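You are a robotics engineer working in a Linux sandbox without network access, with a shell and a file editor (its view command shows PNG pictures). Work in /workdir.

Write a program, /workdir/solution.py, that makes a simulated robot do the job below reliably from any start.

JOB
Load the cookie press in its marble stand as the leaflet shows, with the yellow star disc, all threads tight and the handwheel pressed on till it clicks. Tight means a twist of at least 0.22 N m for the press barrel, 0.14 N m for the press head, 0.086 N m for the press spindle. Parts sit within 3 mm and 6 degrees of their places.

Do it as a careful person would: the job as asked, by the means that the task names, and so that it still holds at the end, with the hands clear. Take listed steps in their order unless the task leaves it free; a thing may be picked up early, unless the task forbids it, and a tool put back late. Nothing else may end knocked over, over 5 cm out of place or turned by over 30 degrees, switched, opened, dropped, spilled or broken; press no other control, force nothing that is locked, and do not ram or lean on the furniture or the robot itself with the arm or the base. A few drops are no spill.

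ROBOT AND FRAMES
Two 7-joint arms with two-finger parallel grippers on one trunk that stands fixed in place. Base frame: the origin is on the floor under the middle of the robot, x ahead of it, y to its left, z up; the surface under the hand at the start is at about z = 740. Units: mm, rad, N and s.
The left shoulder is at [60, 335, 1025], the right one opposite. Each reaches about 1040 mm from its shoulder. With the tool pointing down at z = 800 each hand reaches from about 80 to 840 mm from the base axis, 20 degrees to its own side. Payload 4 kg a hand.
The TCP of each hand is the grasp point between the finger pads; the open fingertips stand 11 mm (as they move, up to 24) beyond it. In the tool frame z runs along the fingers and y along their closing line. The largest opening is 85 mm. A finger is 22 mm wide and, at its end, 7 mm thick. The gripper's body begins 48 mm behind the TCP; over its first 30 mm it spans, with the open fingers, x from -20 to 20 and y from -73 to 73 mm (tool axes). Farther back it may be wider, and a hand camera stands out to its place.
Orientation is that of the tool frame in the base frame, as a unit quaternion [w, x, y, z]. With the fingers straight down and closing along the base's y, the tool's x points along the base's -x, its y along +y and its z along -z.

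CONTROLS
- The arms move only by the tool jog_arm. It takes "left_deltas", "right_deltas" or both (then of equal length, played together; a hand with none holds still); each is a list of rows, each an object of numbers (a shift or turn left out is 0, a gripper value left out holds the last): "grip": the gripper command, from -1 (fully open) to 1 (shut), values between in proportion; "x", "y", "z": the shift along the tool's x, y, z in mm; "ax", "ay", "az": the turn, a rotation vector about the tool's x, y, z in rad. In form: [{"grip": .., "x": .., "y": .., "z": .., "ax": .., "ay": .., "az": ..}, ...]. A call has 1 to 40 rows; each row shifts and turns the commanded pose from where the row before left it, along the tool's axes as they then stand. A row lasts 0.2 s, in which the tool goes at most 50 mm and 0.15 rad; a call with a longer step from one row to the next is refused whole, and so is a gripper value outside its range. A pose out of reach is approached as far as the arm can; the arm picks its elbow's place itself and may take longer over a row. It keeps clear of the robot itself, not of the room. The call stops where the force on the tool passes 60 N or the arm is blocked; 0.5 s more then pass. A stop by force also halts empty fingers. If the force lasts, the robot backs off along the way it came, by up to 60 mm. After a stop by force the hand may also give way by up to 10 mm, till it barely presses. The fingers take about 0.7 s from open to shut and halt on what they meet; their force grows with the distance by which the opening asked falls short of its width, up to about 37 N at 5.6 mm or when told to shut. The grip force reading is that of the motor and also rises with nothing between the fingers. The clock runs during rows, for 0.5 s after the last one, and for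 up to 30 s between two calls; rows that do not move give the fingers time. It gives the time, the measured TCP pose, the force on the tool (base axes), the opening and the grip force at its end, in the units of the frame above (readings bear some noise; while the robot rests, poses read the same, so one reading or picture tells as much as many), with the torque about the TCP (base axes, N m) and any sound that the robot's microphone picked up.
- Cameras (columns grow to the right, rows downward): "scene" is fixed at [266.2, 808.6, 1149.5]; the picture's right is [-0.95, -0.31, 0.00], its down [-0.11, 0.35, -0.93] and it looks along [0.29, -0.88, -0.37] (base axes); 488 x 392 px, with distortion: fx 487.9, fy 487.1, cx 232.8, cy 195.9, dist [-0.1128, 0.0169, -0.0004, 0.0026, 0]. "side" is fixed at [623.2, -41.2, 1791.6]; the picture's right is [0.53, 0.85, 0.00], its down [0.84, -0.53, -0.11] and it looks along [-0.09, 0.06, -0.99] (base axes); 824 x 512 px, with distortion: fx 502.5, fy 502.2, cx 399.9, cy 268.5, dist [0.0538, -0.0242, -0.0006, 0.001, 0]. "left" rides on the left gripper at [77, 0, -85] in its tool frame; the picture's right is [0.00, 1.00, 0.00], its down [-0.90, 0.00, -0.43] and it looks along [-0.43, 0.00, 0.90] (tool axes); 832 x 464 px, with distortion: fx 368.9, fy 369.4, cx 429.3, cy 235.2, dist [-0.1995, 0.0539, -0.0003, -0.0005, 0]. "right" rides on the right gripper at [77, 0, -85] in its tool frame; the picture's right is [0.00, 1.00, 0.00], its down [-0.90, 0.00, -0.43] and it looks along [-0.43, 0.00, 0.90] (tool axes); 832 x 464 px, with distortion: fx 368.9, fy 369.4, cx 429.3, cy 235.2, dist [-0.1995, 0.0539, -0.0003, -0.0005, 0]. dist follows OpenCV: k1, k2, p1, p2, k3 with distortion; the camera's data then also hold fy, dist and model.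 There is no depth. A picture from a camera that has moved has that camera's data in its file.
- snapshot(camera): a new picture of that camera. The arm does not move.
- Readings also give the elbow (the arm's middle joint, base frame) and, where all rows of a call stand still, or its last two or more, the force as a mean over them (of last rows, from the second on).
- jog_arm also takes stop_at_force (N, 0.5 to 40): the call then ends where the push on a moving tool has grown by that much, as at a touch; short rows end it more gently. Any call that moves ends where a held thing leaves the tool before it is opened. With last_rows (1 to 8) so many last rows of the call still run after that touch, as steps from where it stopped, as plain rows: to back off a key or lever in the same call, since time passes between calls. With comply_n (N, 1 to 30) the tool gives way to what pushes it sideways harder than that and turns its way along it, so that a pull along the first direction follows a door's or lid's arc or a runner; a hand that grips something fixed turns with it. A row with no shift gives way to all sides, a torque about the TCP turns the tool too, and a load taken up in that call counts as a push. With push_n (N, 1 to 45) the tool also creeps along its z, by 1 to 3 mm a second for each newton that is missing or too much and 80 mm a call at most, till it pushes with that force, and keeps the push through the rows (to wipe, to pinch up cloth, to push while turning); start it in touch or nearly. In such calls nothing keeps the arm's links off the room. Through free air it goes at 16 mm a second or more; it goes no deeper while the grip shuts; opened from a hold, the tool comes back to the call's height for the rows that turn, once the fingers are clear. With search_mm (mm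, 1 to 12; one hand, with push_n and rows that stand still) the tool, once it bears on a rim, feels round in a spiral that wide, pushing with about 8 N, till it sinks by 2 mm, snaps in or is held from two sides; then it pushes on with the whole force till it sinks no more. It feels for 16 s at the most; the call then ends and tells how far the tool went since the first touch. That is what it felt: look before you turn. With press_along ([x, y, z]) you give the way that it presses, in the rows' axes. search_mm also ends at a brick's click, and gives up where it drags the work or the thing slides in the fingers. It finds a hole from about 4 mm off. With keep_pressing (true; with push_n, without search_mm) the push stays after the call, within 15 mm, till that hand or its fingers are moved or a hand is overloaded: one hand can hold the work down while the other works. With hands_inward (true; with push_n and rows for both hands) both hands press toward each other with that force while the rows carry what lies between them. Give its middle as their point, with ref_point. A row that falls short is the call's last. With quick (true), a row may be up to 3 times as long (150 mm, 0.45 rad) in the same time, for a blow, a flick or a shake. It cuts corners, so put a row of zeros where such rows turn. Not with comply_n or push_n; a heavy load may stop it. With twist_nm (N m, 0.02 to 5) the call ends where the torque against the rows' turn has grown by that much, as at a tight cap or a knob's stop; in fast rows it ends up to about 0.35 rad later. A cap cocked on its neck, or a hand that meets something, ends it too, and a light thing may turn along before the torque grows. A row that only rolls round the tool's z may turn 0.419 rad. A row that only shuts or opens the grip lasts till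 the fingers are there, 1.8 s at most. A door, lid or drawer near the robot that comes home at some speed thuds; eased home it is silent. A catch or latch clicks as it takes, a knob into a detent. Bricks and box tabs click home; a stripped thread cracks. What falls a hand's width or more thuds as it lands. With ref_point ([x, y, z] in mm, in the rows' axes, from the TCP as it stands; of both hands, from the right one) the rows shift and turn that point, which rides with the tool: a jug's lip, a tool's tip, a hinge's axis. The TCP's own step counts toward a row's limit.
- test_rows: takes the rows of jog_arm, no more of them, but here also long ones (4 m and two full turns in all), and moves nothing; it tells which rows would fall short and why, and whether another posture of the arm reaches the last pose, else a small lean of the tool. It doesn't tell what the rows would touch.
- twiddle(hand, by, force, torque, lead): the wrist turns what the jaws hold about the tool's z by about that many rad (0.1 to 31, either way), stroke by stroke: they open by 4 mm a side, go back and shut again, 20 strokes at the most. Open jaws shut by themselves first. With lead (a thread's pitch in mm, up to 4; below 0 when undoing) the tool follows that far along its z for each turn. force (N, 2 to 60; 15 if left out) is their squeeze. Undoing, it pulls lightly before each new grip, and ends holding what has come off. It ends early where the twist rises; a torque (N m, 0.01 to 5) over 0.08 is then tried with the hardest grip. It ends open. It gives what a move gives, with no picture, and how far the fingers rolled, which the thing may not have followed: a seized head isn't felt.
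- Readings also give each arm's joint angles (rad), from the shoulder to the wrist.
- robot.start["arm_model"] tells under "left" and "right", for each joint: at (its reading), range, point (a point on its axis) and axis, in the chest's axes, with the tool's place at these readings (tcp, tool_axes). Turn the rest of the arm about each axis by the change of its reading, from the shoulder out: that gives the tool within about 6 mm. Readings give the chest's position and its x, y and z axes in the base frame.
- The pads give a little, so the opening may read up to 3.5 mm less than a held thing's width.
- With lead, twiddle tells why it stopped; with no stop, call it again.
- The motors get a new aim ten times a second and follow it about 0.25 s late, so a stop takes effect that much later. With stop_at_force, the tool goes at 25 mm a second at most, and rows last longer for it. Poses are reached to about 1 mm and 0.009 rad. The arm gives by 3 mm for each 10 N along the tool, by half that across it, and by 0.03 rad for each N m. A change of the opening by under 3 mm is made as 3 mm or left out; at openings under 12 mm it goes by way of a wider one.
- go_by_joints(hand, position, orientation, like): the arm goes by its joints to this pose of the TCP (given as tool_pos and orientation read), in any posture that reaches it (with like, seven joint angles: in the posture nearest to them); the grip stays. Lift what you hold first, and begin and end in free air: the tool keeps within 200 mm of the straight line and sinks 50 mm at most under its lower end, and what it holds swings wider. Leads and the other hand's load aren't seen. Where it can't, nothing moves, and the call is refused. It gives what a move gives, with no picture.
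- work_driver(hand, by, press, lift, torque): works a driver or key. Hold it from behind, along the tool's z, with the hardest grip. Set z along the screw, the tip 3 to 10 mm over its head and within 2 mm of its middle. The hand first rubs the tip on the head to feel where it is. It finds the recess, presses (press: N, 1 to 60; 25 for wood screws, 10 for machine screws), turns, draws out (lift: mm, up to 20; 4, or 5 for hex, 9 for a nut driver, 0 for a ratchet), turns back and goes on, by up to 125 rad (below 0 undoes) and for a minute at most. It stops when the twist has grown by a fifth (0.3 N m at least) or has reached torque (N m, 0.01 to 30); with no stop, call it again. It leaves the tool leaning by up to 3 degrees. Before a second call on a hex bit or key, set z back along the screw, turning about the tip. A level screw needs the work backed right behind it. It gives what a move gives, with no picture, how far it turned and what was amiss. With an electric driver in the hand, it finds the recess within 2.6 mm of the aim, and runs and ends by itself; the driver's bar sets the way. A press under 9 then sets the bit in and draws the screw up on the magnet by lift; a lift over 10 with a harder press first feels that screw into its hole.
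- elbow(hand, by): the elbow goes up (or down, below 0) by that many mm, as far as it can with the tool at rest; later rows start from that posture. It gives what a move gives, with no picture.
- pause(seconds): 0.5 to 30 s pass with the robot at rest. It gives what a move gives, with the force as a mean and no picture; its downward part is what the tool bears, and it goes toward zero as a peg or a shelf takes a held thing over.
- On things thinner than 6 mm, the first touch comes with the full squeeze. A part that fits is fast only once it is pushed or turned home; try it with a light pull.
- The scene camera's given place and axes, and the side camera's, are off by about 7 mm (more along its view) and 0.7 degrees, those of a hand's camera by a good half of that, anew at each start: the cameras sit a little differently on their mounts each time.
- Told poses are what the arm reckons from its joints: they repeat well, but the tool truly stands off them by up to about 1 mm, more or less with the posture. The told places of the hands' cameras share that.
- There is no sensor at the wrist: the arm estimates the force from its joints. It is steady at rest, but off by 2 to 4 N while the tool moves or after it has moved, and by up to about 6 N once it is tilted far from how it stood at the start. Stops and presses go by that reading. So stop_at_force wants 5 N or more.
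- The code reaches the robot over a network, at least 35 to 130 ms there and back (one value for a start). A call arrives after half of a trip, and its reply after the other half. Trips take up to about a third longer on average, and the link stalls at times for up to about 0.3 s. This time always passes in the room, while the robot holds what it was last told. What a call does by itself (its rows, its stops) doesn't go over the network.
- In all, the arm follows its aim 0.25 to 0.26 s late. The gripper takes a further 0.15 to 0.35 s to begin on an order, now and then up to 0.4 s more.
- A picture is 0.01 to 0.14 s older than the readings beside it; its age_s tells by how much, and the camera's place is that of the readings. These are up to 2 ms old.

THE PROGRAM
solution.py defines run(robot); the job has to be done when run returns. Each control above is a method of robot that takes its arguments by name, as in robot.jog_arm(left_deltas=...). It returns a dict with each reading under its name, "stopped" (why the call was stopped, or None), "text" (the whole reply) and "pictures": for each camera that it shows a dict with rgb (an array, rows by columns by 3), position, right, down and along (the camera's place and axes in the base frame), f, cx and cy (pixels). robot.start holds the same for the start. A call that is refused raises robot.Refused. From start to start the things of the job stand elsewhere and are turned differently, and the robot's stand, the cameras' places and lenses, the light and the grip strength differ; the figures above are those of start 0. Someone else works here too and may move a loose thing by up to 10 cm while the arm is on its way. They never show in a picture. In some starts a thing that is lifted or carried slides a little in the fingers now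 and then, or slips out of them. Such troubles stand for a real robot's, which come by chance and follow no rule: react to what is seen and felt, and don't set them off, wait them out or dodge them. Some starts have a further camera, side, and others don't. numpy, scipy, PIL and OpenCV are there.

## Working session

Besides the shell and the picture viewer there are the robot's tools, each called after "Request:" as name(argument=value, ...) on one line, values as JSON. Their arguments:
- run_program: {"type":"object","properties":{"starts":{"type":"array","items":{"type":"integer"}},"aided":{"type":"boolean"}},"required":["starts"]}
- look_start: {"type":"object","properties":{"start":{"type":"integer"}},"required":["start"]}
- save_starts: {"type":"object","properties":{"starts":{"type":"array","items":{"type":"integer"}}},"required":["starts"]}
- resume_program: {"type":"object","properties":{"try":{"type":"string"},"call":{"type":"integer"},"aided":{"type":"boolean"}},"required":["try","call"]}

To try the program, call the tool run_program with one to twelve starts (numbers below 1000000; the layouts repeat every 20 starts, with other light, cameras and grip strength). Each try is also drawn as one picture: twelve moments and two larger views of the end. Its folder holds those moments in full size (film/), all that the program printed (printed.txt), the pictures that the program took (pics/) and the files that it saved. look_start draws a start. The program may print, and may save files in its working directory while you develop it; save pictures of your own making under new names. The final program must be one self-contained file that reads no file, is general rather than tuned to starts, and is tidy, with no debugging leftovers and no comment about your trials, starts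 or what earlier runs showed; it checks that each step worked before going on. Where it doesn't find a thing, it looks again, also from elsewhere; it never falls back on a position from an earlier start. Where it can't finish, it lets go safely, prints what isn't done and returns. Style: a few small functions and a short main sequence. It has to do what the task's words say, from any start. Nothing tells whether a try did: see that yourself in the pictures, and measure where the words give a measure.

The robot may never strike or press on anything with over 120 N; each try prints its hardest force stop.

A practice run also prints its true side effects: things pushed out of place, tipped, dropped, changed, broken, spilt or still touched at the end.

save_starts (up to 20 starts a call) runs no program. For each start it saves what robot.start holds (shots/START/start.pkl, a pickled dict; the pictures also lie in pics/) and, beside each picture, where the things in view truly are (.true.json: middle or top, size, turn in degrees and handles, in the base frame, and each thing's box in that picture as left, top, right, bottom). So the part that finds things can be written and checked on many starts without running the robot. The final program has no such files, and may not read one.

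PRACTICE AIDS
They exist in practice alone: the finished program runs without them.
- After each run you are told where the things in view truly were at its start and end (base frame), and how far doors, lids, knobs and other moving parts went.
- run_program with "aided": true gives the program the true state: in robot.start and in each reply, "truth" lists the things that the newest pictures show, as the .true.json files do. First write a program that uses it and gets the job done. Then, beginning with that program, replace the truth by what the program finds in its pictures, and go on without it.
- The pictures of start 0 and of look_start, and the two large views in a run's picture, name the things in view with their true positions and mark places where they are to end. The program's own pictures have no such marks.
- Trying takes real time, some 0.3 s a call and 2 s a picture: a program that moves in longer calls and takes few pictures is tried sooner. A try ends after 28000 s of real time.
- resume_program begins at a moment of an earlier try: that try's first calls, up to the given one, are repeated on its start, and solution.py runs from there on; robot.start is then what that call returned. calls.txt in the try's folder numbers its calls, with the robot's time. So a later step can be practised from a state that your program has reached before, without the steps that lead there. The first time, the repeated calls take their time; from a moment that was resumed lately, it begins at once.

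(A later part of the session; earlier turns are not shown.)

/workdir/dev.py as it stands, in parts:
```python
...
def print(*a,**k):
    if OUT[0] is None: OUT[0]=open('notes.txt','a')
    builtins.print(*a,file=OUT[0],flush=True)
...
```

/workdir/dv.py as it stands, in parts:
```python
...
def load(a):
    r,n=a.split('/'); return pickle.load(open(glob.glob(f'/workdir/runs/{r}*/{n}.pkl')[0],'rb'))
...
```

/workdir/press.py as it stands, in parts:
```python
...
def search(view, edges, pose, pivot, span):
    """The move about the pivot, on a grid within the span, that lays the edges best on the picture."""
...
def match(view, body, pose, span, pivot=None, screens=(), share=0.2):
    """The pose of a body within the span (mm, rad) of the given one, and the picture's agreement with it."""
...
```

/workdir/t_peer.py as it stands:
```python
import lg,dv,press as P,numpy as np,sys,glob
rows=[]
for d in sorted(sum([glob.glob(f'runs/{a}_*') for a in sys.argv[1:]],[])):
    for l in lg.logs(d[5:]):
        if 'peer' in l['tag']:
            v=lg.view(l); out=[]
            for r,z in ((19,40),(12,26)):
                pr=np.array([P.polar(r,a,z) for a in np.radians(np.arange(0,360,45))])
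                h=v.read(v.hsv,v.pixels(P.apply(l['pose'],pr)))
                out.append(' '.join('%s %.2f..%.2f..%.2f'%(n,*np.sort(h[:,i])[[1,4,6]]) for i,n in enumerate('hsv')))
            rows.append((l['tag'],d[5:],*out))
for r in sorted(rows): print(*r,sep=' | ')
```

```bash
cd /workdir; cp solution.py solution_safe1.py; ls shots/3 shots/3/pics; python3 - <<'E'
import json,glob
for s in range(20):
    out=[]
    for f in sorted(glob.glob(f'shots/{s}/pics/*.true.json')):
        d=json.load(open(f)); d=d if isinstance(d,list) else d.get('things',d)
        for t in d:
            if t['name']=='leaflet': out.append((f.split('_')[-1][:-10],t.get('box')))
    print(s,out)
E
ls runs/025_start100/pics | head -20; ls runs/025_start100/film
```

```text
shots/3:
pics
start.pkl

shots/3/pics:
000_left.json
000_left.png
000_left.true.json
000_right.json
000_right.png
000_right.true.json
000_scene.json
000_scene.png
000_scene.true.json
000_side.json
000_side.png
000_side.true.json
0 []
1 []
2 [('left', [175, 341, 455, 495]), ('right', [390, 352, 727, 495]), ('scene', [-5, 83, 181, 256]), ('side', [298, 388, 685, 538])]
3 []
4 []
5 []
6 []
7 []
8 []
9 []
10 []
11 []
12 []
13 []
14 []
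15 []
16 []
17 [('left', [99, 339, 435, 496]), ('right', [406, 342, 693, 496]), ('scene', [321, 77, 495, 263]), ('side', [380, 28, 627, 274])]
18 [('left', [142, 328, 431, 496]), ('right', [397, 331, 742, 495]), ('scene', [-26, 34, 155, 259]), ('side', [359, 363, 644, 538])]
19 [('left', [-16, 304, 339, 493]), ('right', [293, 325, 682, 490]), ('scene', [5, 68, 191, 234]), ('side', [123, -4, 386, 224])]
000_left.json
000_left.png
000_right.json
000_right.png
000_scene.json
000_scene.png
000_side.json
000_side.png
004_right.json
004_right.png
009_left.json
009_left.png
013_left.json
013_left.png
018_left.json
018_left.png
024_left.json
024_left.png
029_left.json
029_left.png
00_0s.png
01_34s.png
02_56s.png
03_93s.png
04_138s.png
05_178s.png
06_247s.png
07_310s.png
08_425s.png
09_585s.png
10_653s.png
11_753s.png
```

```bash
cd /workdir; python3 - <<'E'
import cv2,numpy as np
ims=[]
for s in range(20):
    im=cv2.imread(f'shots/{s}/pics/000_scene.png')
    im=cv2.resize(im,(390,313)); cv2.putText(im,str(s),(5,20),0,0.7,(0,255,255),2); ims.append(im)
cv2.imwrite('tmp/scenes.png',np.vstack([np.hstack(ims[i:i+5]) for i in range(0,20,5)]))
E
```

```text
(no output)
```

View /workdir/tmp/scenes.png

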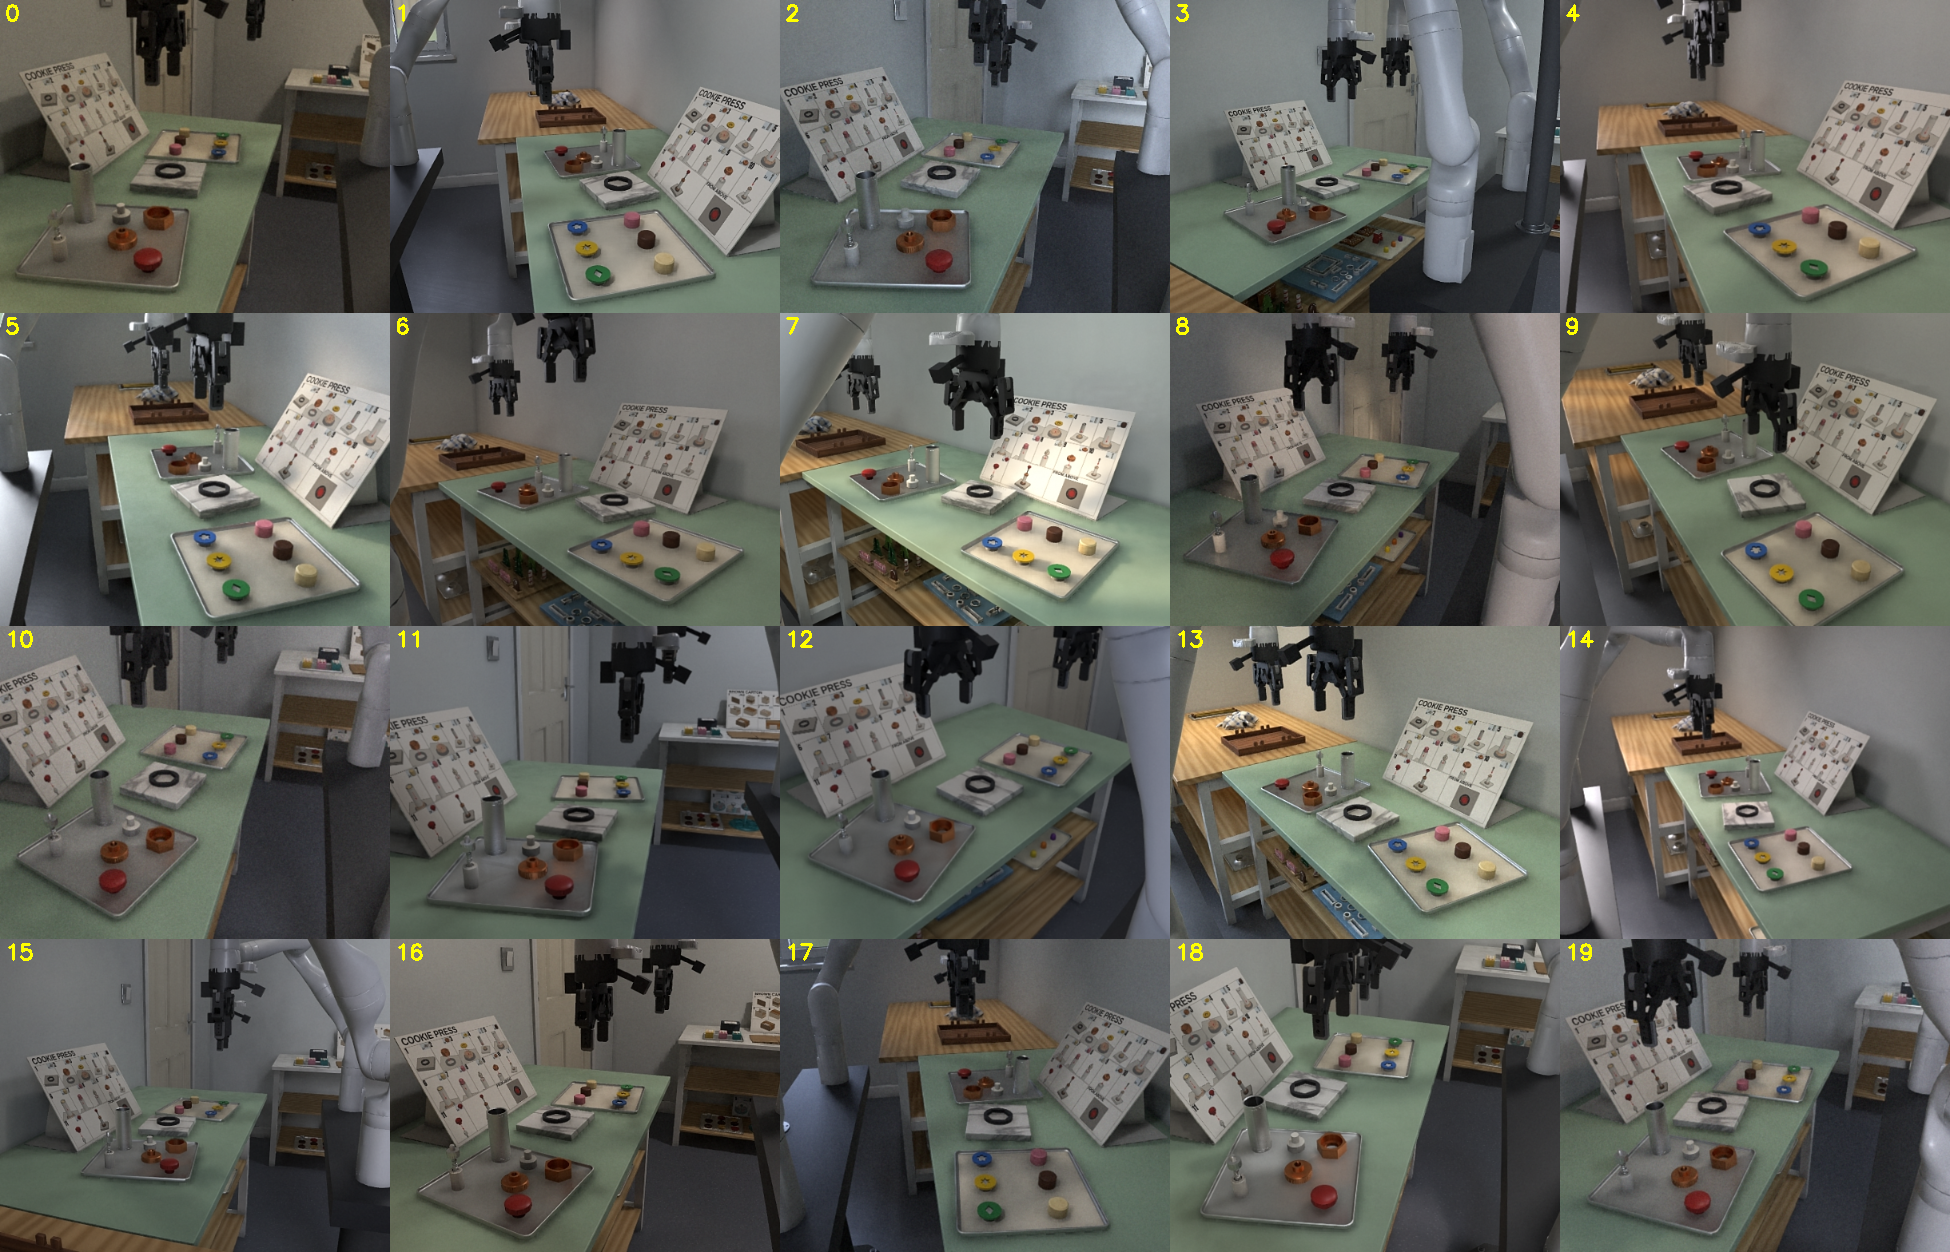

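```bash
cd /workdir; cat > devsol.py <<'E'
import sys; sys.path.insert(0,'/workdir')
import dev
def run(robot): dev.run(robot)
E
cp devsol.py solution.py
```

```text
(no output)
```

Request:
run_program(starts=[108,109,110,111,112,113,114,115,116,117,118,119], aided=true)

```text
start 108: the program ran to its end; ended at 715 s after 460 calls; force stops 0; side effects: none; picture: runs/026_start108/film.png
truly, at the start (base frame, mm): marble stand middle [548.0, 44.0, 756.0], turned -82.0 degrees; nose ring middle [517.0, 235.0, 756.0], turned -76.0 degrees; star disc middle [453.0, -231.0, 758.0], turned -80.0 degrees; cocoa dough middle [577.0, -210.0, 757.0], turned -80.0 degrees; vanilla dough middle [590.0, -289.0, 757.0], turned -80.0 degrees; cherry dough middle [563.0, -131.0, 757.0], turned -80.0 degrees; press piston middle [590.0, 252.0, 762.0], turned -76.0 degrees; press barrel middle [663.0, 270.0, 801.0], turned -76.0 degrees; press head middle [553.0, 321.0, 757.0], turned -76.0 degrees; press spindle middle [631.0, 401.0, 791.0], turned -76.0 degrees; press handwheel middle [478.0, 374.0, 758.0], turned -76.0 degrees; flower disc middle [440.0, -152.0, 758.0], turned -80.0 degrees; dough tray middle [527.0, -219.0, 748.0], turned -80.0 degrees; diamond disc middle [467.0, -310.0, 758.0], turned -80.0 degrees; press tray middle [573.0, 320.0, 762.0], turned -76.0 degrees
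truly, at the end (base frame, mm): marble stand middle [548.0, 44.0, 756.0], turned -82.0 degrees; nose ring middle [548.0, 44.0, 774.0], turned -84.0 degrees; star disc middle [549.0, 44.0, 772.0], turned -59.0 degrees; cocoa dough middle [548.0, 44.0, 787.0], turned -41.0 degrees; vanilla dough middle [548.0, 43.0, 813.0], turned -59.0 degrees; cherry dough middle [549.0, 43.0, 839.0], turned -64.0 degrees; press piston middle [548.0, 44.0, 870.0], turned -97.0 degrees; press barrel middle [548.0, 44.0, 831.0], turned -85.0 degrees; press head middle [548.0, 44.0, 892.0], turned -101.0 degrees; press spindle middle [548.0, 44.0, 935.0], turned -111.0 degrees; press handwheel middle [548.0, 44.0, 986.0], turned -113.0 degrees; diamond disc middle [467.0, -310.0, 758.0], turned -80.0 degrees; press tray middle [573.0, 320.0, 762.0], turned -76.0 degrees; dough tray middle [527.0, -219.0, 748.0], turned -80.0 degrees; flower disc middle [440.0, -152.0, 758.0], turned -80.0 degrees
 400.1 [285] head: stopped in row 2 (left hand): the held thing left the tool; the commanded pose is no ([552.0, 321.0, 757.0], 'tilt', 0)

start 109: the program ran to its end; ended at 761 s after 494 calls; force stops 0; side effects: none; picture: runs/026_start109/film.png
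truly, at the start (base frame, mm): marble stand middle [597.0, -56.0, 756.0], turned -13.0 degrees; nose ring middle [527.0, 157.0, 756.0], turned -83.0 degrees; star disc middle [477.0, -328.0, 758.0], turned -83.0 degrees; cocoa dough middle [601.0, -312.0, 757.0], turned -83.0 degrees; vanilla dough middle [611.0, -392.0, 757.0], turned -83.0 degrees; cherry dough middle [591.0, -233.0, 757.0], turned -83.0 degrees; press piston middle [601.0, 166.0, 762.0], turned -83.0 degrees; press barrel middle [676.0, 175.0, 801.0], turned -83.0 degrees; press head middle [572.0, 238.0, 757.0], turned -83.0 degrees; press spindle middle [659.0, 309.0, 791.0], turned -83.0 degrees; press handwheel middle [504.0, 300.0, 758.0], turned -83.0 degrees; press tray middle [592.0, 235.0, 762.0], turned -83.0 degrees; flower disc middle [467.0, -248.0, 758.0], turned -83.0 degrees; dough tray middle [551.0, -319.0, 748.0], turned -83.0 degrees; diamond disc middle [487.0, -407.0, 758.0], turned -83.0 degrees
truly, at the end (base frame, mm): marble stand middle [597.0, -56.0, 756.0], turned -13.0 degrees; nose ring middle [597.0, -56.0, 774.0], turned -75.0 degrees; star disc middle [597.0, -56.0, 772.0], turned -62.0 degrees; cocoa dough middle [598.0, -55.0, 787.0], turned -74.0 degrees; vanilla dough middle [597.0, -55.0, 813.0], turned -48.0 degrees; cherry dough middle [597.0, -55.0, 839.0], turned -57.0 degrees; press piston middle [597.0, -56.0, 870.0], turned -102.0 degrees; press barrel middle [597.0, -56.0, 831.0], turned -92.0 degrees; press head middle [597.0, -56.0, 892.0], turned -82.0 degrees; press spindle middle [597.0, -56.0, 935.0], turned -136.0 degrees; press handwheel middle [597.0, -56.0, 986.0], turned -114.0 degrees; diamond disc middle [487.0, -407.0, 758.0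], turned -83.0 degrees; dough tray middle [551.0, -319.0, 748.0], turned -83.0 degrees; flower disc middle [467.0, -248.0, 758.0], turned -83.0 degrees; press tray middle [592.0, 235.0, 762.0], turned -83.0 degrees

start 110: the program ran to its end; ended at 682 s after 440 calls; force stops 0; side effects: none; picture: runs/026_start110/film.png
truly, at the start (base frame, mm): marble stand middle [562.0, -16.0, 756.0], turned -12.0 degrees; nose ring middle [492.0, 206.0, 756.0], turned -106.0 degrees; star disc middle [477.0, -277.0, 758.0], turned -97.0 degrees; cocoa dough middle [602.0, -291.0, 757.0], turned -97.0 degrees; vanilla dough middle [592.0, -371.0, 757.0], turned -97.0 degrees; cherry dough middle [611.0, -212.0, 757.0], turned -97.0 degrees; press piston middle [564.0, 185.0, 762.0], turned -106.0 degrees; press barrel middle [636.0, 164.0, 801.0], turned -106.0 degrees; press head middle [566.0, 263.0, 757.0], turned -106.0 degrees; press spindle middle [674.0, 293.0, 791.0], turned -106.0 degrees; press handwheel middle [529.0, 347.0, 758.0], turned -106.0 degrees; flower disc middle [487.0, -197.0, 758.0], turned -97.0 degrees; dough tray middle [552.0, -285.0, 748.0], turned -97.0 degrees; diamond disc middle [468.0, -356.0, 758.0], turned -97.0 degrees; press tray middle [584.0, 252.0, 762.0], turned -106.0 degrees
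truly, at the end (base frame, mm): marble stand middle [562.0, -16.0, 756.0], turned -12.0 degrees; nose ring middle [562.0, -16.0, 774.0], turned -134.0 degrees; star disc middle [561.0, -17.0, 772.0], turned -70.0 degrees; cocoa dough middle [562.0, -17.0, 787.0], turned -69.0 degrees; vanilla dough middle [561.0, -17.0, 813.0], turned -48.0 degrees; cherry dough middle [562.0, -16.0, 839.0], turned -90.0 degrees; press piston middle [561.0, -16.0, 870.0], turned -129.0 degrees; press barrel middle [562.0, -16.0, 831.0], turned -111.0 degrees; press head middle [562.0, -16.0, 892.0], turned -113.0 degrees; press spindle middle [562.0, -16.0, 935.0], turned -142.0 degrees; press handwheel middle [562.0, -16.0, 986.0], turned -142.0 degrees; diamond disc middle [468.0, -356.0, 758.0], turned -97.0 degrees; dough tray middle [552.0, -285.0, 748.0], turned -97.0 degrees; flower disc middle [487.0, -197.0, 758.0], turned -97.0 degrees; press tray middle [584.0, 252.0, 762.0], turned -106.0 degrees

start 111: the program ran to its end; ended at 694 s after 443 calls; force stops 0; side effects: none; picture: runs/026_start111/film.png
truly, at the start (base frame, mm): marble stand middle [631.0, 59.0, 756.0], turned -94.0 degrees; nose ring middle [610.0, 226.0, 756.0], turned -81.0 degrees; star disc middle [570.0, -255.0, 758.0], turned -79.0 degrees; cocoa dough middle [692.0, -231.0, 757.0], turned -79.0 degrees; vanilla dough middle [707.0, -310.0, 757.0], turned -79.0 degrees; cherry dough middle [677.0, -153.0, 757.0], turned -79.0 degrees; press piston middle [684.0, 238.0, 762.0], turned -81.0 degrees; press barrel middle [758.0, 249.0, 801.0], turned -81.0 degrees; press head middle [653.0, 309.0, 757.0], turned -81.0 degrees; press spindle middle [738.0,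 382.0, 791.0], turned -81.0 degrees; press handwheel middle [583.0, 369.0, 758.0], turned -81.0 degrees; flower disc middle [555.0, -176.0, 758.0], turned -79.0 degrees; press tray middle [674.0, 307.0, 762.0], turned -81.0 degrees; diamond disc middle [584.0, -333.0, 758.0], turned -79.0 degrees; dough tray middle [643.0, -241.0, 748.0], turned -79.0 degrees
truly, at the end (base frame, mm): marble stand middle [631.0, 59.0, 756.0], turned -94.0 degrees; nose ring middle [631.0, 59.0, 774.0], turned -96.0 degrees; star disc middle [631.0, 58.0, 772.0], turned -53.0 degrees; cocoa dough middle [630.0, 60.0, 787.0], turned -66.0 degrees; vanilla dough middle [631.0, 59.0, 813.0], turned -49.0 degrees; cherry dough middle [631.0, 59.0, 839.0], turned -57.0 degrees; press piston middle [630.0, 59.0, 870.0], turned -94.0 degrees; press barrel middle [631.0, 59.0, 831.0], turned -88.0 degrees; press head middle [631.0, 59.0, 892.0], turned -86.0 degrees; press spindle middle [631.0, 59.0, 935.0], turned -108.0 degrees; press handwheel middle [631.0, 59.0, 986.0], turned -116.0 degrees; diamond disc middle [584.0, -333.0, 758.0], turned -79.0 degrees; flower disc middle [555.0, -176.0, 758.0], turned -79.0 degrees; press tray middle [674.0, 307.0, 762.0], turned -81.0 degrees; dough tray middle [643.0, -241.0, 748.0], turned -79.0 degrees

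start 112: the program ran to its end; ended at 713 s after 438 calls; force stops 0; side effects: none; picture: runs/026_start112/film.png
truly, at the start (base frame, mm): marble stand middle [603.0, 17.0, 756.0], turned -89.0 degrees; nose ring middle [544.0, 207.0, 756.0], turned -72.0 degrees; star disc middle [536.0, -259.0, 758.0], turned -81.0 degrees; cocoa dough middle [660.0, -241.0, 757.0], turned -81.0 degrees; vanilla dough middle [672.0, -320.0, 757.0], turned -81.0 degrees; cherry dough middle [648.0, -161.0, 757.0], turned -81.0 degrees; press piston middle [615.0, 230.0, 762.0], turned -72.0 degrees; press barrel middle [687.0, 253.0, 801.0], turned -72.0 degrees; press head middle [573.0, 295.0, 757.0], turned -72.0 degrees; press spindle middle [645.0, 381.0, 791.0], turned -72.0 degrees; press handwheel middle [495.0, 344.0, 758.0], turned -72.0 degrees; flower disc middle [525.0, -180.0, 758.0], turned -81.0 degrees; dough tray middle [611.0, -248.0, 748.0], turned -81.0 degrees; press tray middle [594.0, 297.0, 762.0], turned -72.0 degrees; diamond disc middle [548.0, -338.0, 758.0], turned -81.0 degrees
truly, at the end (base frame, mm): marble stand middle [603.0, 17.0, 756.0], turned -89.0 degrees; nose ring middle [603.0, 17.0, 774.0], turned -91.0 degrees; star disc middle [603.0, 18.0, 772.0], turned -57.0 degrees; cocoa dough middle [603.0, 18.0, 787.0], turned -61.0 degrees; vanilla dough middle [603.0, 18.0, 813.0], turned -60.0 degrees; cherry dough middle [604.0, 17.0, 839.0], turned -59.0 degrees; press piston middle [604.0, 17.0, 870.0], turned -95.0 degrees; press barrel middle [603.0, 17.0, 831.0], turned -84.0 degrees; press head middle [603.0, 17.0, 892.0], turned -76.0 degrees; press spindle middle [603.0, 17.0, 935.0], turned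 -102.0 degrees; press handwheel middle [603.0, 17.0, 986.0], turned -102.0 degrees; diamond disc middle [548.0, -338.0, 758.0], turned -81.0 degrees; press tray middle [594.0, 297.0, 762.0], turned -72.0 degrees; dough tray middle [611.0, -248.0, 748.0], turned -81.0 degrees; flower disc middle [525.0, -180.0, 758.0], turned -81.0 degrees

start 113: the program ran to its end; ended at 698 s after 447 calls; force stops 0; side effects: none; picture: runs/026_start113/film.png
truly, at the start (base frame, mm): marble stand middle [592.0, -5.0, 756.0], turned 94.0 degrees; nose ring middle [549.0, 161.0, 756.0], turned -80.0 degrees; star disc middle [562.0, -253.0, 758.0], turned -104.0 degrees; cocoa dough middle [684.0, -282.0, 757.0], turned -104.0 degrees; vanilla dough middle [665.0, -360.0, 757.0], turned -104.0 degrees; cherry dough middle [703.0, -204.0, 757.0], turned -104.0 degrees; press piston middle [623.0, 174.0, 762.0], turned -80.0 degrees; press barrel middle [697.0, 187.0, 801.0], turned -80.0 degrees; press head middle [590.0, 244.0, 757.0], turned -80.0 degrees; press spindle middle [674.0, 320.0, 791.0], turned -80.0 degrees; press handwheel middle [519.0, 303.0, 758.0], turned -80.0 degrees; press tray middle [611.0, 243.0, 762.0], turned -80.0 degrees; flower disc middle [581.0, -175.0, 758.0], turned -104.0 degrees; diamond disc middle [543.0, -330.0, 758.0], turned -104.0 degrees; dough tray middle [635.0, -270.0, 748.0], turned -104.0 degrees
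truly, at the end (base frame, mm): marble stand middle [592.0, -5.0, 756.0], turned 94.0 degrees; nose ring middle [592.0, -5.0, 774.0], turned -87.0 degrees; star disc middle [594.0, -6.0, 772.0], turned -88.0 degrees; cocoa dough middle [592.0, -6.0, 787.0], turned -97.0 degrees; vanilla dough middle [592.0, -6.0, 813.0], turned -62.0 degrees; cherry dough middle [593.0, -5.0, 839.0], turned -74.0 degrees; press piston middle [592.0, -5.0, 870.0], turned -96.0 degrees; press barrel middle [592.0, -5.0, 831.0], turned -86.0 degrees; press head middle [592.0, -5.0, 892.0], turned -82.0 degrees; press spindle middle [592.0, -5.0, 935.0], turned -123.0 degrees; press handwheel middle [592.0, -5.0, 986.0], turned -108.0 degrees; diamond disc middle [543.0, -330.0, 758.0], turned -104.0 degrees; dough tray middle [635.0, -270.0, 748.0], turned -104.0 degrees; press tray middle [611.0, 243.0, 762.0], turned -80.0 degrees; flower disc middle [581.0, -175.0, 758.0], turned -104.0 degrees

start 114: the program ran to its end; ended at 751 s after 475 calls; force stops 0; side effects: none; picture: runs/026_start114/film.png
truly, at the start (base frame, mm): marble stand middle [614.0, -16.0, 756.0], turned 164.0 degrees; nose ring middle [583.0, 225.0, 756.0], turned -103.0 degrees; star disc middle [553.0, -275.0, 758.0], turned -91.0 degrees; cocoa dough middle [678.0, -277.0, 757.0], turned -91.0 degrees; vanilla dough middle [676.0, -357.0, 757.0], turned -91.0 degrees; cherry dough middle [680.0, -197.0, 757.0], turned -91.0 degrees; press piston middle [656.0, 208.0, 762.0], turned -103.0 degrees; press barrel middle [730.0, 192.0, 801.0], turned -103.0 degrees; press head middle [653.0, 286.0, 757.0], turned -103.0 degrees; press spindle middle [759.0, 324.0, 791.0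], turned -103.0 degrees; press handwheel middle [610.0, 368.0, 758.0], turned -103.0 degrees; flower disc middle [555.0, -195.0, 758.0], turned -91.0 degrees; press tray middle [672.0, 277.0, 762.0], turned -103.0 degrees; diamond disc middle [551.0, -355.0, 758.0], turned -91.0 degrees; dough tray middle [628.0, -276.0, 748.0], turned -91.0 degrees
truly, at the end (base frame, mm): marble stand middle [614.0, -16.0, 756.0], turned 164.0 degrees; nose ring middle [614.0, -16.0, 774.0], turned -138.0 degrees; star disc middle [613.0, -16.0, 772.0], turned -71.0 degrees; cocoa dough middle [614.0, -16.0, 787.0], turned -58.0 degrees; vanilla dough middle [613.0, -14.0, 813.0], turned -65.0 degrees; cherry dough middle [614.0, -14.0, 839.0], turned -91.0 degrees; press piston middle [613.0, -15.0, 870.0], turned -126.0 degrees; press barrel middle [614.0, -16.0, 831.0], turned -110.0 degrees; press head middle [614.0, -16.0, 892.0], turned -110.0 degrees; press spindle middle [614.0, -16.0, 935.0], turned -132.0 degrees; press handwheel middle [614.0, -16.0, 986.0], turned -138.0 degrees; diamond disc middle [551.0, -355.0, 758.0], turned -91.0 degrees; dough tray middle [628.0, -276.0, 748.0], turned -91.0 degrees; flower disc middle [555.0, -195.0, 758.0], turned -91.0 degrees; press tray middle [672.0, 277.0, 762.0], turned -103.0 degrees

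start 115: the program ran to its end; ended at 705 s after 442 calls; force stops 0; side effects: none; picture: runs/026_start115/film.png
truly, at the start (base frame, mm): marble stand middle [665.0, 102.0, 756.0], turned -83.0 degrees; nose ring middle [574.0, 286.0, 756.0], turned -80.0 degrees; star disc middle [554.0, -144.0, 758.0], turned -95.0 degrees; cocoa dough middle [679.0, -154.0, 757.0], turned -95.0 degrees; vanilla dough middle [672.0, -234.0, 757.0], turned -95.0 degrees; cherry dough middle [685.0, -75.0, 757.0], turned -95.0 degrees; press piston middle [648.0, 300.0, 762.0], turned -80.0 degrees; press barrel middle [722.0, 313.0, 801.0], turned -80.0 degrees; press head middle [615.0, 370.0, 757.0], turned -80.0 degrees; press spindle middle [698.0, 446.0, 791.0], turned -80.0 degrees; press handwheel middle [543.0, 428.0, 758.0], turned -80.0 degrees; flower disc middle [561.0, -65.0, 758.0], turned -95.0 degrees; diamond disc middle [548.0, -224.0, 758.0], turned -95.0 degrees; press tray middle [636.0, 369.0, 762.0], turned -80.0 degrees; dough tray middle [629.0, -150.0, 748.0], turned -95.0 degrees
truly, at the end (base frame, mm): marble stand middle [665.0, 102.0, 756.0], turned -83.0 degrees; nose ring middle [665.0, 102.0, 774.0], turned -86.0 degrees; star disc middle [665.0, 102.0, 772.0], turned -83.0 degrees; cocoa dough middle [665.0, 103.0, 787.0], turned -84.0 degrees; vanilla dough middle [664.0, 103.0, 813.0], turned -74.0 degrees; cherry dough middle [666.0, 101.0, 839.0], turned -68.0 degrees; press piston middle [665.0, 102.0, 870.0], turned -97.0 degrees; press barrel middle [665.0, 102.0, 831.0], turned -87.0 degrees; press head middle [665.0, 102.0, 892.0], turned -82.0 degrees; press spindle middle [665.0, 102.0, 935.0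], turned -111.0 degrees; press handwheel middle [665.0, 102.0, 986.0], turned -113.0 degrees; diamond disc middle [548.0, -224.0, 758.0], turned -95.0 degrees; press tray middle [636.0, 369.0, 762.0], turned -80.0 degrees; dough tray middle [629.0, -150.0, 748.0], turned -95.0 degrees; flower disc middle [561.0, -65.0, 758.0], turned -95.0 degrees

start 116: the program ran to its end; ended at 849 s after 582 calls; force stops 0; side effects: none; picture: runs/026_start116/film.png
truly, at the start (base frame, mm): marble stand middle [687.0, -22.0, 756.0], turned -93.0 degrees; nose ring middle [579.0, 216.0, 756.0], turned -97.0 degrees; star disc middle [567.0, -286.0, 758.0], turned -85.0 degrees; cocoa dough middle [692.0, -275.0, 757.0], turned -85.0 degrees; vanilla dough middle [699.0, -355.0, 757.0], turned -85.0 degrees; cherry dough middle [684.0, -196.0, 757.0], turned -85.0 degrees; press piston middle [654.0, 207.0, 762.0], turned -97.0 degrees; press barrel middle [728.0, 197.0, 801.0], turned -97.0 degrees; press head middle [643.0, 284.0, 757.0], turned -97.0 degrees; press spindle middle [745.0, 331.0, 791.0], turned -97.0 degrees; press handwheel middle [593.0, 361.0, 758.0], turned -97.0 degrees; flower disc middle [560.0, -207.0, 758.0], turned -85.0 degrees; dough tray middle [642.0, -280.0, 748.0], turned -85.0 degrees; diamond disc middle [574.0, -366.0, 758.0], turned -85.0 degrees; press tray middle [662.0, 276.0, 762.0], turned -97.0 degrees
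truly, at the end (base frame, mm): marble stand middle [687.0, -22.0, 756.0], turned -93.0 degrees; nose ring middle [687.0, -22.0, 774.0], turned -95.0 degrees; star disc middle [687.0, -22.0, 772.0], turned -63.0 degrees; cocoa dough middle [687.0, -22.0, 787.0], turned -63.0 degrees; vanilla dough middle [688.0, -21.0, 813.0], turned -55.0 degrees; cherry dough middle [687.0, -23.0, 839.0], turned -66.0 degrees; press piston middle [687.0, -22.0, 870.0], turned -119.0 degrees; press barrel middle [687.0, -22.0, 831.0], turned -102.0 degrees; press head middle [687.0, -22.0, 892.0], turned -98.0 degrees; press spindle middle [687.0, -22.0, 935.0], turned -138.0 degrees; press handwheel middle [687.0, -22.0, 986.0], turned -127.0 degrees; diamond disc middle [574.0, -366.0, 758.0], turned -85.0 degrees; flower disc middle [560.0, -207.0, 758.0], turned -85.0 degrees; dough tray middle [642.0, -280.0, 748.0], turned -85.0 degrees; press tray middle [662.0, 276.0, 762.0], turned -97.0 degrees

start 117: the program ran to its end; ended at 704 s after 453 calls; force stops 0; side effects: none; picture: runs/026_start117/film.png
truly, at the start (base frame, mm): marble stand middle [540.0, -63.0, 756.0], turned 76.0 degrees; nose ring middle [507.0, 118.0, 756.0], turned -91.0 degrees; star disc middle [452.0, -307.0, 758.0], turned -97.0 degrees; cocoa dough middle [576.0, -323.0, 757.0], turned -97.0 degrees; vanilla dough middle [567.0, -402.0, 757.0], turned -97.0 degrees; cherry dough middle [586.0, -243.0, 757.0], turned -97.0 degrees; press piston middle [582.0, 117.0, 762.0], turned -91.0 degrees; press barrel middle [657.0, 116.0, 801.0], turned -91.0 degrees; press head middle [563.0, 192.0, 757.0], turned -91.0 degrees; press spindle middle [658.0, 251.0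, 791.0], turned -91.0 degrees; press handwheel middle [503.0, 263.0, 758.0], turned -91.0 degrees; flower disc middle [462.0, -228.0, 758.0], turned -97.0 degrees; dough tray middle [527.0, -316.0, 748.0], turned -97.0 degrees; diamond disc middle [443.0, -387.0, 758.0], turned -97.0 degrees; press tray middle [583.0, 187.0, 762.0], turned -91.0 degrees; leaflet middle [846.0, 0.0, 873.0], turned -88.0 degrees
truly, at the end (base frame, mm): marble stand middle [540.0, -63.0, 756.0], turned 76.0 degrees; nose ring middle [540.0, -63.0, 774.0], turned -106.0 degrees; star disc middle [540.0, -63.0, 772.0], turned -73.0 degrees; cocoa dough middle [540.0, -63.0, 787.0], turned -64.0 degrees; vanilla dough middle [539.0, -63.0, 813.0], turned -69.0 degrees; cherry dough middle [540.0, -62.0, 839.0], turned -84.0 degrees; press piston middle [539.0, -63.0, 870.0], turned -104.0 degrees; press barrel middle [540.0, -63.0, 831.0], turned -98.0 degrees; press head middle [540.0, -63.0, 892.0], turned -97.0 degrees; press spindle middle [540.0, -63.0, 935.0], turned -122.0 degrees; press handwheel middle [540.0, -63.0, 986.0], turned -122.0 degrees; diamond disc middle [443.0, -387.0, 758.0], turned -97.0 degrees; dough tray middle [527.0, -316.0, 748.0], turned -97.0 degrees; flower disc middle [462.0, -228.0, 758.0], turned -97.0 degrees; press tray middle [583.0, 187.0, 762.0], turned -91.0 degrees

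start 118: the program ran to its end; ended at 749 s after 486 calls; force stops 0; side effects: none; picture: runs/026_start118/film.png
truly, at the start (base frame, mm): marble stand middle [649.0, 26.0, 756.0], turned -97.0 degrees; nose ring middle [513.0, 198.0, 756.0], turned -77.0 degrees; star disc middle [493.0, -252.0, 758.0], turned -84.0 degrees; cocoa dough middle [618.0, -238.0, 757.0], turned -84.0 degrees; vanilla dough middle [626.0, -318.0, 757.0], turned -84.0 degrees; cherry dough middle [609.0, -159.0, 757.0], turned -84.0 degrees; press piston middle [586.0, 216.0, 762.0], turned -77.0 degrees; press barrel middle [659.0, 233.0, 801.0], turned -77.0 degrees; press head middle [549.0, 284.0, 757.0], turned -77.0 degrees; press spindle middle [628.0, 365.0, 791.0], turned -77.0 degrees; press handwheel middle [475.0, 338.0, 758.0], turned -77.0 degrees; flower disc middle [485.0, -172.0, 758.0], turned -84.0 degrees; dough tray middle [568.0, -244.0, 748.0], turned -84.0 degrees; diamond disc middle [502.0, -331.0, 758.0], turned -84.0 degrees; press tray middle [570.0, 284.0, 762.0], turned -77.0 degrees
truly, at the end (base frame, mm): marble stand middle [649.0, 26.0, 756.0], turned -97.0 degrees; nose ring middle [649.0, 26.0, 774.0], turned -99.0 degrees; star disc middle [649.0, 26.0, 772.0], turned -64.0 degrees; cocoa dough middle [649.0, 27.0, 787.0], turned -49.0 degrees; vanilla dough middle [649.0, 27.0, 813.0], turned -78.0 degrees; cherry dough middle [649.0, 25.0, 839.0], turned -72.0 degrees; press piston middle [649.0, 26.0, 870.0], turned -94.0 degrees; press barrel middle [649.0, 26.0, 831.0], turned -81.0 degrees; press head middle [649.0, 26.0, 892.0], turned -79.0 degrees; press spindle middle [649.0, 26.0, 935.0], turned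 -134.0 degrees; press handwheel middle [649.0, 26.0, 986.0], turned -105.0 degrees; diamond disc middle [502.0, -331.0, 758.0], turned -84.0 degrees; press tray middle [570.0, 284.0, 762.0], turned -77.0 degrees; dough tray middle [568.0, -244.0, 748.0], turned -84.0 degrees; flower disc middle [485.0, -172.0, 758.0], turned -84.0 degrees

start 119: the program ran to its end; ended at 739 s after 463 calls; force stops 0; side effects: none; picture: runs/026_start119/film.png
truly, at the start (base frame, mm): marble stand middle [581.0, 47.0, 756.0], turned -81.0 degrees; nose ring middle [463.0, 225.0, 756.0], turned -84.0 degrees; star disc middle [449.0, -207.0, 758.0], turned -84.0 degrees; cocoa dough middle [573.0, -195.0, 757.0], turned -84.0 degrees; vanilla dough middle [581.0, -275.0, 757.0], turned -84.0 degrees; cherry dough middle [565.0, -116.0, 757.0], turned -84.0 degrees; press piston middle [538.0, 232.0, 762.0], turned -84.0 degrees; press barrel middle [613.0, 240.0, 801.0], turned -84.0 degrees; press head middle [510.0, 305.0, 757.0], turned -84.0 degrees; press spindle middle [599.0, 374.0, 791.0], turned -84.0 degrees; press handwheel middle [444.0, 368.0, 758.0], turned -84.0 degrees; flower disc middle [441.0, -128.0, 758.0], turned -84.0 degrees; press tray middle [531.0, 302.0, 762.0], turned -84.0 degrees; dough tray middle [523.0, -200.0, 748.0], turned -84.0 degrees; diamond disc middle [457.0, -287.0, 758.0], turned -84.0 degrees
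truly, at the end (base frame, mm): marble stand middle [581.0, 47.0, 756.0], turned -81.0 degrees; nose ring middle [581.0, 47.0, 774.0], turned -83.0 degrees; star disc middle [581.0, 47.0, 772.0], turned -70.0 degrees; cocoa dough middle [581.0, 47.0, 787.0], turned -75.0 degrees; vanilla dough middle [582.0, 46.0, 813.0], turned -58.0 degrees; cherry dough middle [581.0, 45.0, 839.0], turned -82.0 degrees; press piston middle [582.0, 46.0, 870.0], turned -99.0 degrees; press barrel middle [581.0, 47.0, 831.0], turned -92.0 degrees; press head middle [581.0, 47.0, 892.0], turned -90.0 degrees; press spindle middle [581.0, 47.0, 935.0], turned -117.0 degrees; press handwheel middle [581.0, 47.0, 986.0], turned -118.0 degrees; diamond disc middle [457.0, -287.0, 758.0], turned -84.0 degrees; press tray middle [531.0, 302.0, 762.0], turned -84.0 degrees; dough tray middle [523.0, -200.0, 748.0], turned -84.0 degrees; flower disc middle [441.0, -128.0, 758.0], turned -84.0 degrees
```

```bash
cd /workdir; cat > margins.py <<'E'
import sys,glob,re,collections,numpy as np
S=collections.defaultdict(list)
for a in sys.argv[1:]:
  for f in sorted(glob.glob(f'/workdir/runs/{a}_*/notes.txt')):
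    st=f.split('/')[-2][4:].replace('start','')
    for l in open(f):
        m=re.match(r'\s*[\d.]+ \[(\d+)\] (calibrate|find stand|scan|hover|around|held|measure press|inspect) (.*)',l)
        if not m: continue
        n,k,rest=m.groups(); name=re.match(r'[a-z ]*',rest).group().strip() if k!='find stand' else ''
        try: sc=float(rest.split()[-1])
        except: continue
        v=re.search(r'\[([-\d. ]+)\|([-\d. ]+)\]',rest)
        v=np.array((v.group(1)+v.group(2)).split(),float) if v else np.zeros(6)
        S[k,name].append((sc,f'{st}:{n}',v))
for (k,name),r in sorted(S.items()):
    r.sort(key=lambda x:x[0]); 
    if max(x[0] for x in r)==0: continue
    V=np.array([x[2] for x in r]); xy=np.hypot(V[:,0],V[:,1]); 
    print(f'{k:13}{name:14} n={len(r):3} low',' '.join(f'{x[0]:.2f}({x[1]})' for x in r[:2]),f'med {r[len(r)//2][0]:.2f}', '' if not V.any() else f'| xy {xy.max():.1f}({r[xy.argmax()][1]}) z {V[:,2].min():.1f}..{V[:,2].max():.1f} tilt {np.hypot(V[:,3],V[:,4]).max():.1f}')
E
python3 margins.py 024 026; python3 t_peer.py 026 | awk -F'|' '{print $1,$3}' | sort -k2,2 -k5,5 | awk 'NR%3==1'
```

```text
around       barrel         n= 16 low 0.55(15:94) 0.59(19:85) med 0.70 | xy 0.4(114:88) z 0.0..0.0 tilt 0.0
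around       cherry dough   n= 16 low 0.47(119:237) 0.52(110:218) med 0.65 | xy 0.5(110:218) z -0.0..-0.0 tilt 0.0
around       cocoa dough    n= 16 low 0.60(119:167) 0.61(110:146) med 0.71 | xy 0.5(115:146) z -0.0..-0.0 tilt 0.0
around       handwheel      n= 16 low 0.73(15:455) 0.74(116:550) med 0.86 | xy 0.5(1:582) z -0.0..-0.0 tilt 0.0
around       head           n= 19 low 0.55(15:295) 0.57(15:317) med 0.70 | xy 0.5(112:281) z -0.0..-0.0 tilt 0.0
around       nose ring      n= 16 low 0.47(15:30) 0.54(19:24) med 0.68 | xy 0.6(108:24) z -0.0..-0.0 tilt 0.0
around       piston         n= 16 low 0.40(15:262) 0.48(116:288) med 0.64 | xy 0.5(110:253) z -0.0..-0.0 tilt 0.0
around       spindle        n= 16 low 0.34(114:378) 0.34(119:366) med 0.43 | xy 0.7(111:346) z 0.0..0.0 tilt 0.0
around       star disc      n= 16 low 0.68(115:54) 0.76(109:54) med 0.85 | xy 0.7(15:60) z -0.0..-0.0 tilt 0.0
around       vanilla dough  n= 16 low 0.60(109:184) 0.64(15:192) med 0.71 | xy 0.5(110:183) z -0.0..-0.0 tilt 0.0
calibrate    left           n= 16 low 0.85(15:8) 0.85(119:8) med 0.90 | xy 6.5(116:8) z -5.3..10.0 tilt 0.7
calibrate    right          n= 16 low 0.86(109:4) 0.86(110:4) med 0.92 | xy 7.8(112:4) z -5.9..5.8 tilt 0.7
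find stand                  n= 16 low 0.70(15:11) 0.74(118:11) med 0.80 
held         barrel         n= 32 low 0.58(15:101) 0.63(119:101) med 0.72 | xy 0.8(112:92) z -4.2..0.0 tilt 0.5
held         cherry dough   n= 32 low 0.57(118:224) 0.58(1:270) med 0.64 | xy 0.3(15:235) z -0.0..-0.0 tilt 0.0
held         cocoa dough    n= 32 low 0.43(15:168) 0.46(115:157) med 0.55 | xy 0.9(115:154) z -0.0..-0.0 tilt 0.0
held         handwheel      n= 32 low 0.53(116:560) 0.57(116:557) med 0.68 | xy 1.2(117:429) z -0.5..0.0 tilt 1.8
held         head           n= 32 low 0.54(15:324) 0.57(15:327) med 0.65 | xy 0.2(110:290) z -0.0..-0.0 tilt 0.0
held         nose ring      n= 32 low 0.48(15:40) 0.52(15:37) med 0.67 | xy 0.2(109:31) z -6.3..-0.0 tilt 0.3
held         piston         n= 32 low 0.53(15:272) 0.54(15:269) med 0.63 | xy 0.4(1:304) z -0.0..-0.0 tilt 0.0
held         spindle        n= 32 low 0.37(15:397) 0.39(113:358) med 0.48 | xy 3.2(112:352) z -3.4..-0.0 tilt 2.3
held         star disc      n= 32 low 0.66(110:65) 0.70(15:68) med 0.78 | xy 0.2(112:62) z -0.0..-0.0 tilt 0.0
held         vanilla dough  n= 32 low 0.53(1:235) 0.58(15:200) med 0.64 | xy 0.4(116:226) z -0.0..-0.0 tilt 0.0
hover        barrel         n= 16 low 0.63(19:81) 0.64(14:84) med 0.69 | xy 1.1(15:90) z 0.0..0.0 tilt 0.0
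hover        cherry dough   n= 18 low 0.09(114:215) 0.10(117:212) med 0.66 | xy 15.3(117:212) z -0.0..-0.0 tilt 0.0
hover        cocoa dough    n= 17 low 0.09(119:151) 0.60(119:163) med 0.69 | xy 9.2(119:151) z -0.0..-0.0 tilt 0.0
hover        handwheel      n= 17 low 0.05(1:569) 0.72(15:451) med 0.87 | xy 14.3(1:569) z -0.0..-0.0 tilt 0.0
hover        head           n= 20 low 0.02(109:280) 0.55(15:291) med 0.72 | xy 10.5(109:280) z 0.0..0.0 tilt 0.0
hover        nose ring      n= 16 low 0.53(15:26) 0.57(19:20) med 0.72 | xy 1.0(112:20) z -0.0..-0.0 tilt 0.0
hover        piston         n= 16 low 0.63(116:284) 0.67(15:258) med 0.75 | xy 1.4(1:293) z -0.0..-0.0 tilt 0.0
hover        spindle        n= 18 low 0.28(114:365) 0.30(116:416) med 0.53 | xy 19.0(114:365) z -0.0..-0.0 tilt 0.0
hover        star disc      n= 16 low 0.78(115:50) 0.82(15:56) med 0.90 | xy 0.9(1:50) z -0.0..-0.0 tilt 0.0
hover        vanilla dough  n= 16 low 0.61(15:188) 0.65(109:180) med 0.75 | xy 1.0(115:177) z -0.0..-0.0 tilt 0.0
inspect      barrel         n= 16 low 0.62(15:142) 0.67(114:136) med 0.72 | xy 0.8(109:136) z -1.5..0.7 tilt 0.4
inspect      handwheel      n= 16 low 0.58(15:481) 0.63(19:435) med 0.74 | xy 0.9(113:441) z -1.6..1.4 tilt 0.6
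inspect      head           n= 16 low 0.57(15:365) 0.59(19:329) med 0.73 | xy 0.6(111:330) z -2.0..0.8 tilt 0.5
inspect      nose ring      n= 16 low 0.57(15:47) 0.60(19:41) med 0.69 | xy 0.7(1:41) z -1.9..1.2 tilt 0.3
inspect      piston         n= 16 low 0.66(15:279) 0.67(116:305) med 0.79 | xy 2.2(15:279) z -0.9..2.3 tilt 0.8
inspect      spindle        n= 16 low 0.40(119:418) 0.41(15:442) med 0.54 | xy 1.2(15:442) z -1.8..1.4 tilt 0.9
measure pressbarrel         n=160 low 0.56(116:328) 0.64(15:269) med 0.75 | xy 1.6(110:260) z -0.6..0.3 tilt 0.2
measure presshead           n= 32 low 0.56(15:400) 0.58(15:397) med 0.71 | xy 0.6(14:374) z -0.4..0.2 tilt 0.1
measure pressmarble stand   n= 32 low 0.62(116:31) 0.65(116:34) med 0.77 | xy 1.2(1:31) z -1.0..0.2 tilt 0.1
measure pressnose ring      n= 64 low 0.00(119:74) 0.49(110:65) med 0.71 | xy 1.5(110:92) z -0.6..0.4 tilt 0.2
measure pressspindle        n= 32 low 0.41(15:462) 0.42(19:417) med 0.59 | xy 0.5(112:417) z -0.2..0.2 tilt 0.2
scan         barrel         n= 23 low 0.21(1:76) 0.23(113:76) med 0.64 
scan         cherry dough   n= 20 low 0.00(113:210) 0.00(117:216) med 0.75 
scan         cocoa dough    n= 18 low 0.00(119:155) 0.67(109:140) med 0.78 
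scan         handwheel      n= 17 low 0.75(15:446) 0.78(14:423) med 0.90 
scan         head           n= 23 low 0.20(109:284) 0.50(15:283) med 0.77 
scan         nose ring      n= 18 low 0.28(15:18) 0.49(15:21) med 0.77 
scan         piston         n= 16 low 0.56(19:242) 0.57(117:254) med 0.72 
scan         spindle        n= 39 low 0.27(115:333) 0.28(15:369) med 0.48 
scan         star disc      n= 19 low 0.00(119:45) 0.00(119:48) med 0.93 
scan         vanilla dough  n= 17 low 0.35(1:215) 0.59(114:175) med 0.68 
peer cherry dough   h -1.97..1.11..6.72 s 0.39..0.43..0.46 v 0.61..0.82..0.94 
peer cherry dough   h -3.70..-0.03..2.50 s 0.40..0.44..0.46 v 0.55..0.63..0.80 
peer cherry dough   h -5.97..-3.69..3.47 s 0.40..0.41..0.43 v 0.61..0.81..0.91 
peer cherry dough   h -6.88..-4.81..0.98 s 0.40..0.44..0.46 v 0.57..0.69..0.81 
peer cocoa dough   h 11.75..15.75..17.94 s 0.18..0.50..0.68 v 0.09..0.13..0.24 
peer cocoa dough   h 14.75..18.01..20.34 s 0.54..0.73..0.80 v 0.15..0.21..0.33 
peer cocoa dough   h 16.21..18.79..21.68 s 0.32..0.58..0.72 v 0.19..0.25..0.36 
peer cocoa dough   h 18.14..21.88..28.81 s 0.40..0.74..0.83 v 0.19..0.22..0.25 
peer vanilla dough   h 32.47..34.34..34.64 s 0.39..0.45..0.46 v 0.60..0.70..0.87 
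peer vanilla dough   h 36.40..37.67..38.48 s 0.42..0.46..0.48 v 0.52..0.70..0.90 
peer vanilla dough   h 37.96..38.55..38.67 s 0.38..0.42..0.45 v 0.59..0.69..0.81 
peer vanilla dough   h 40.40..41.05..41.44 s 0.42..0.43..0.44 v 0.53..0.68..0.82 
```

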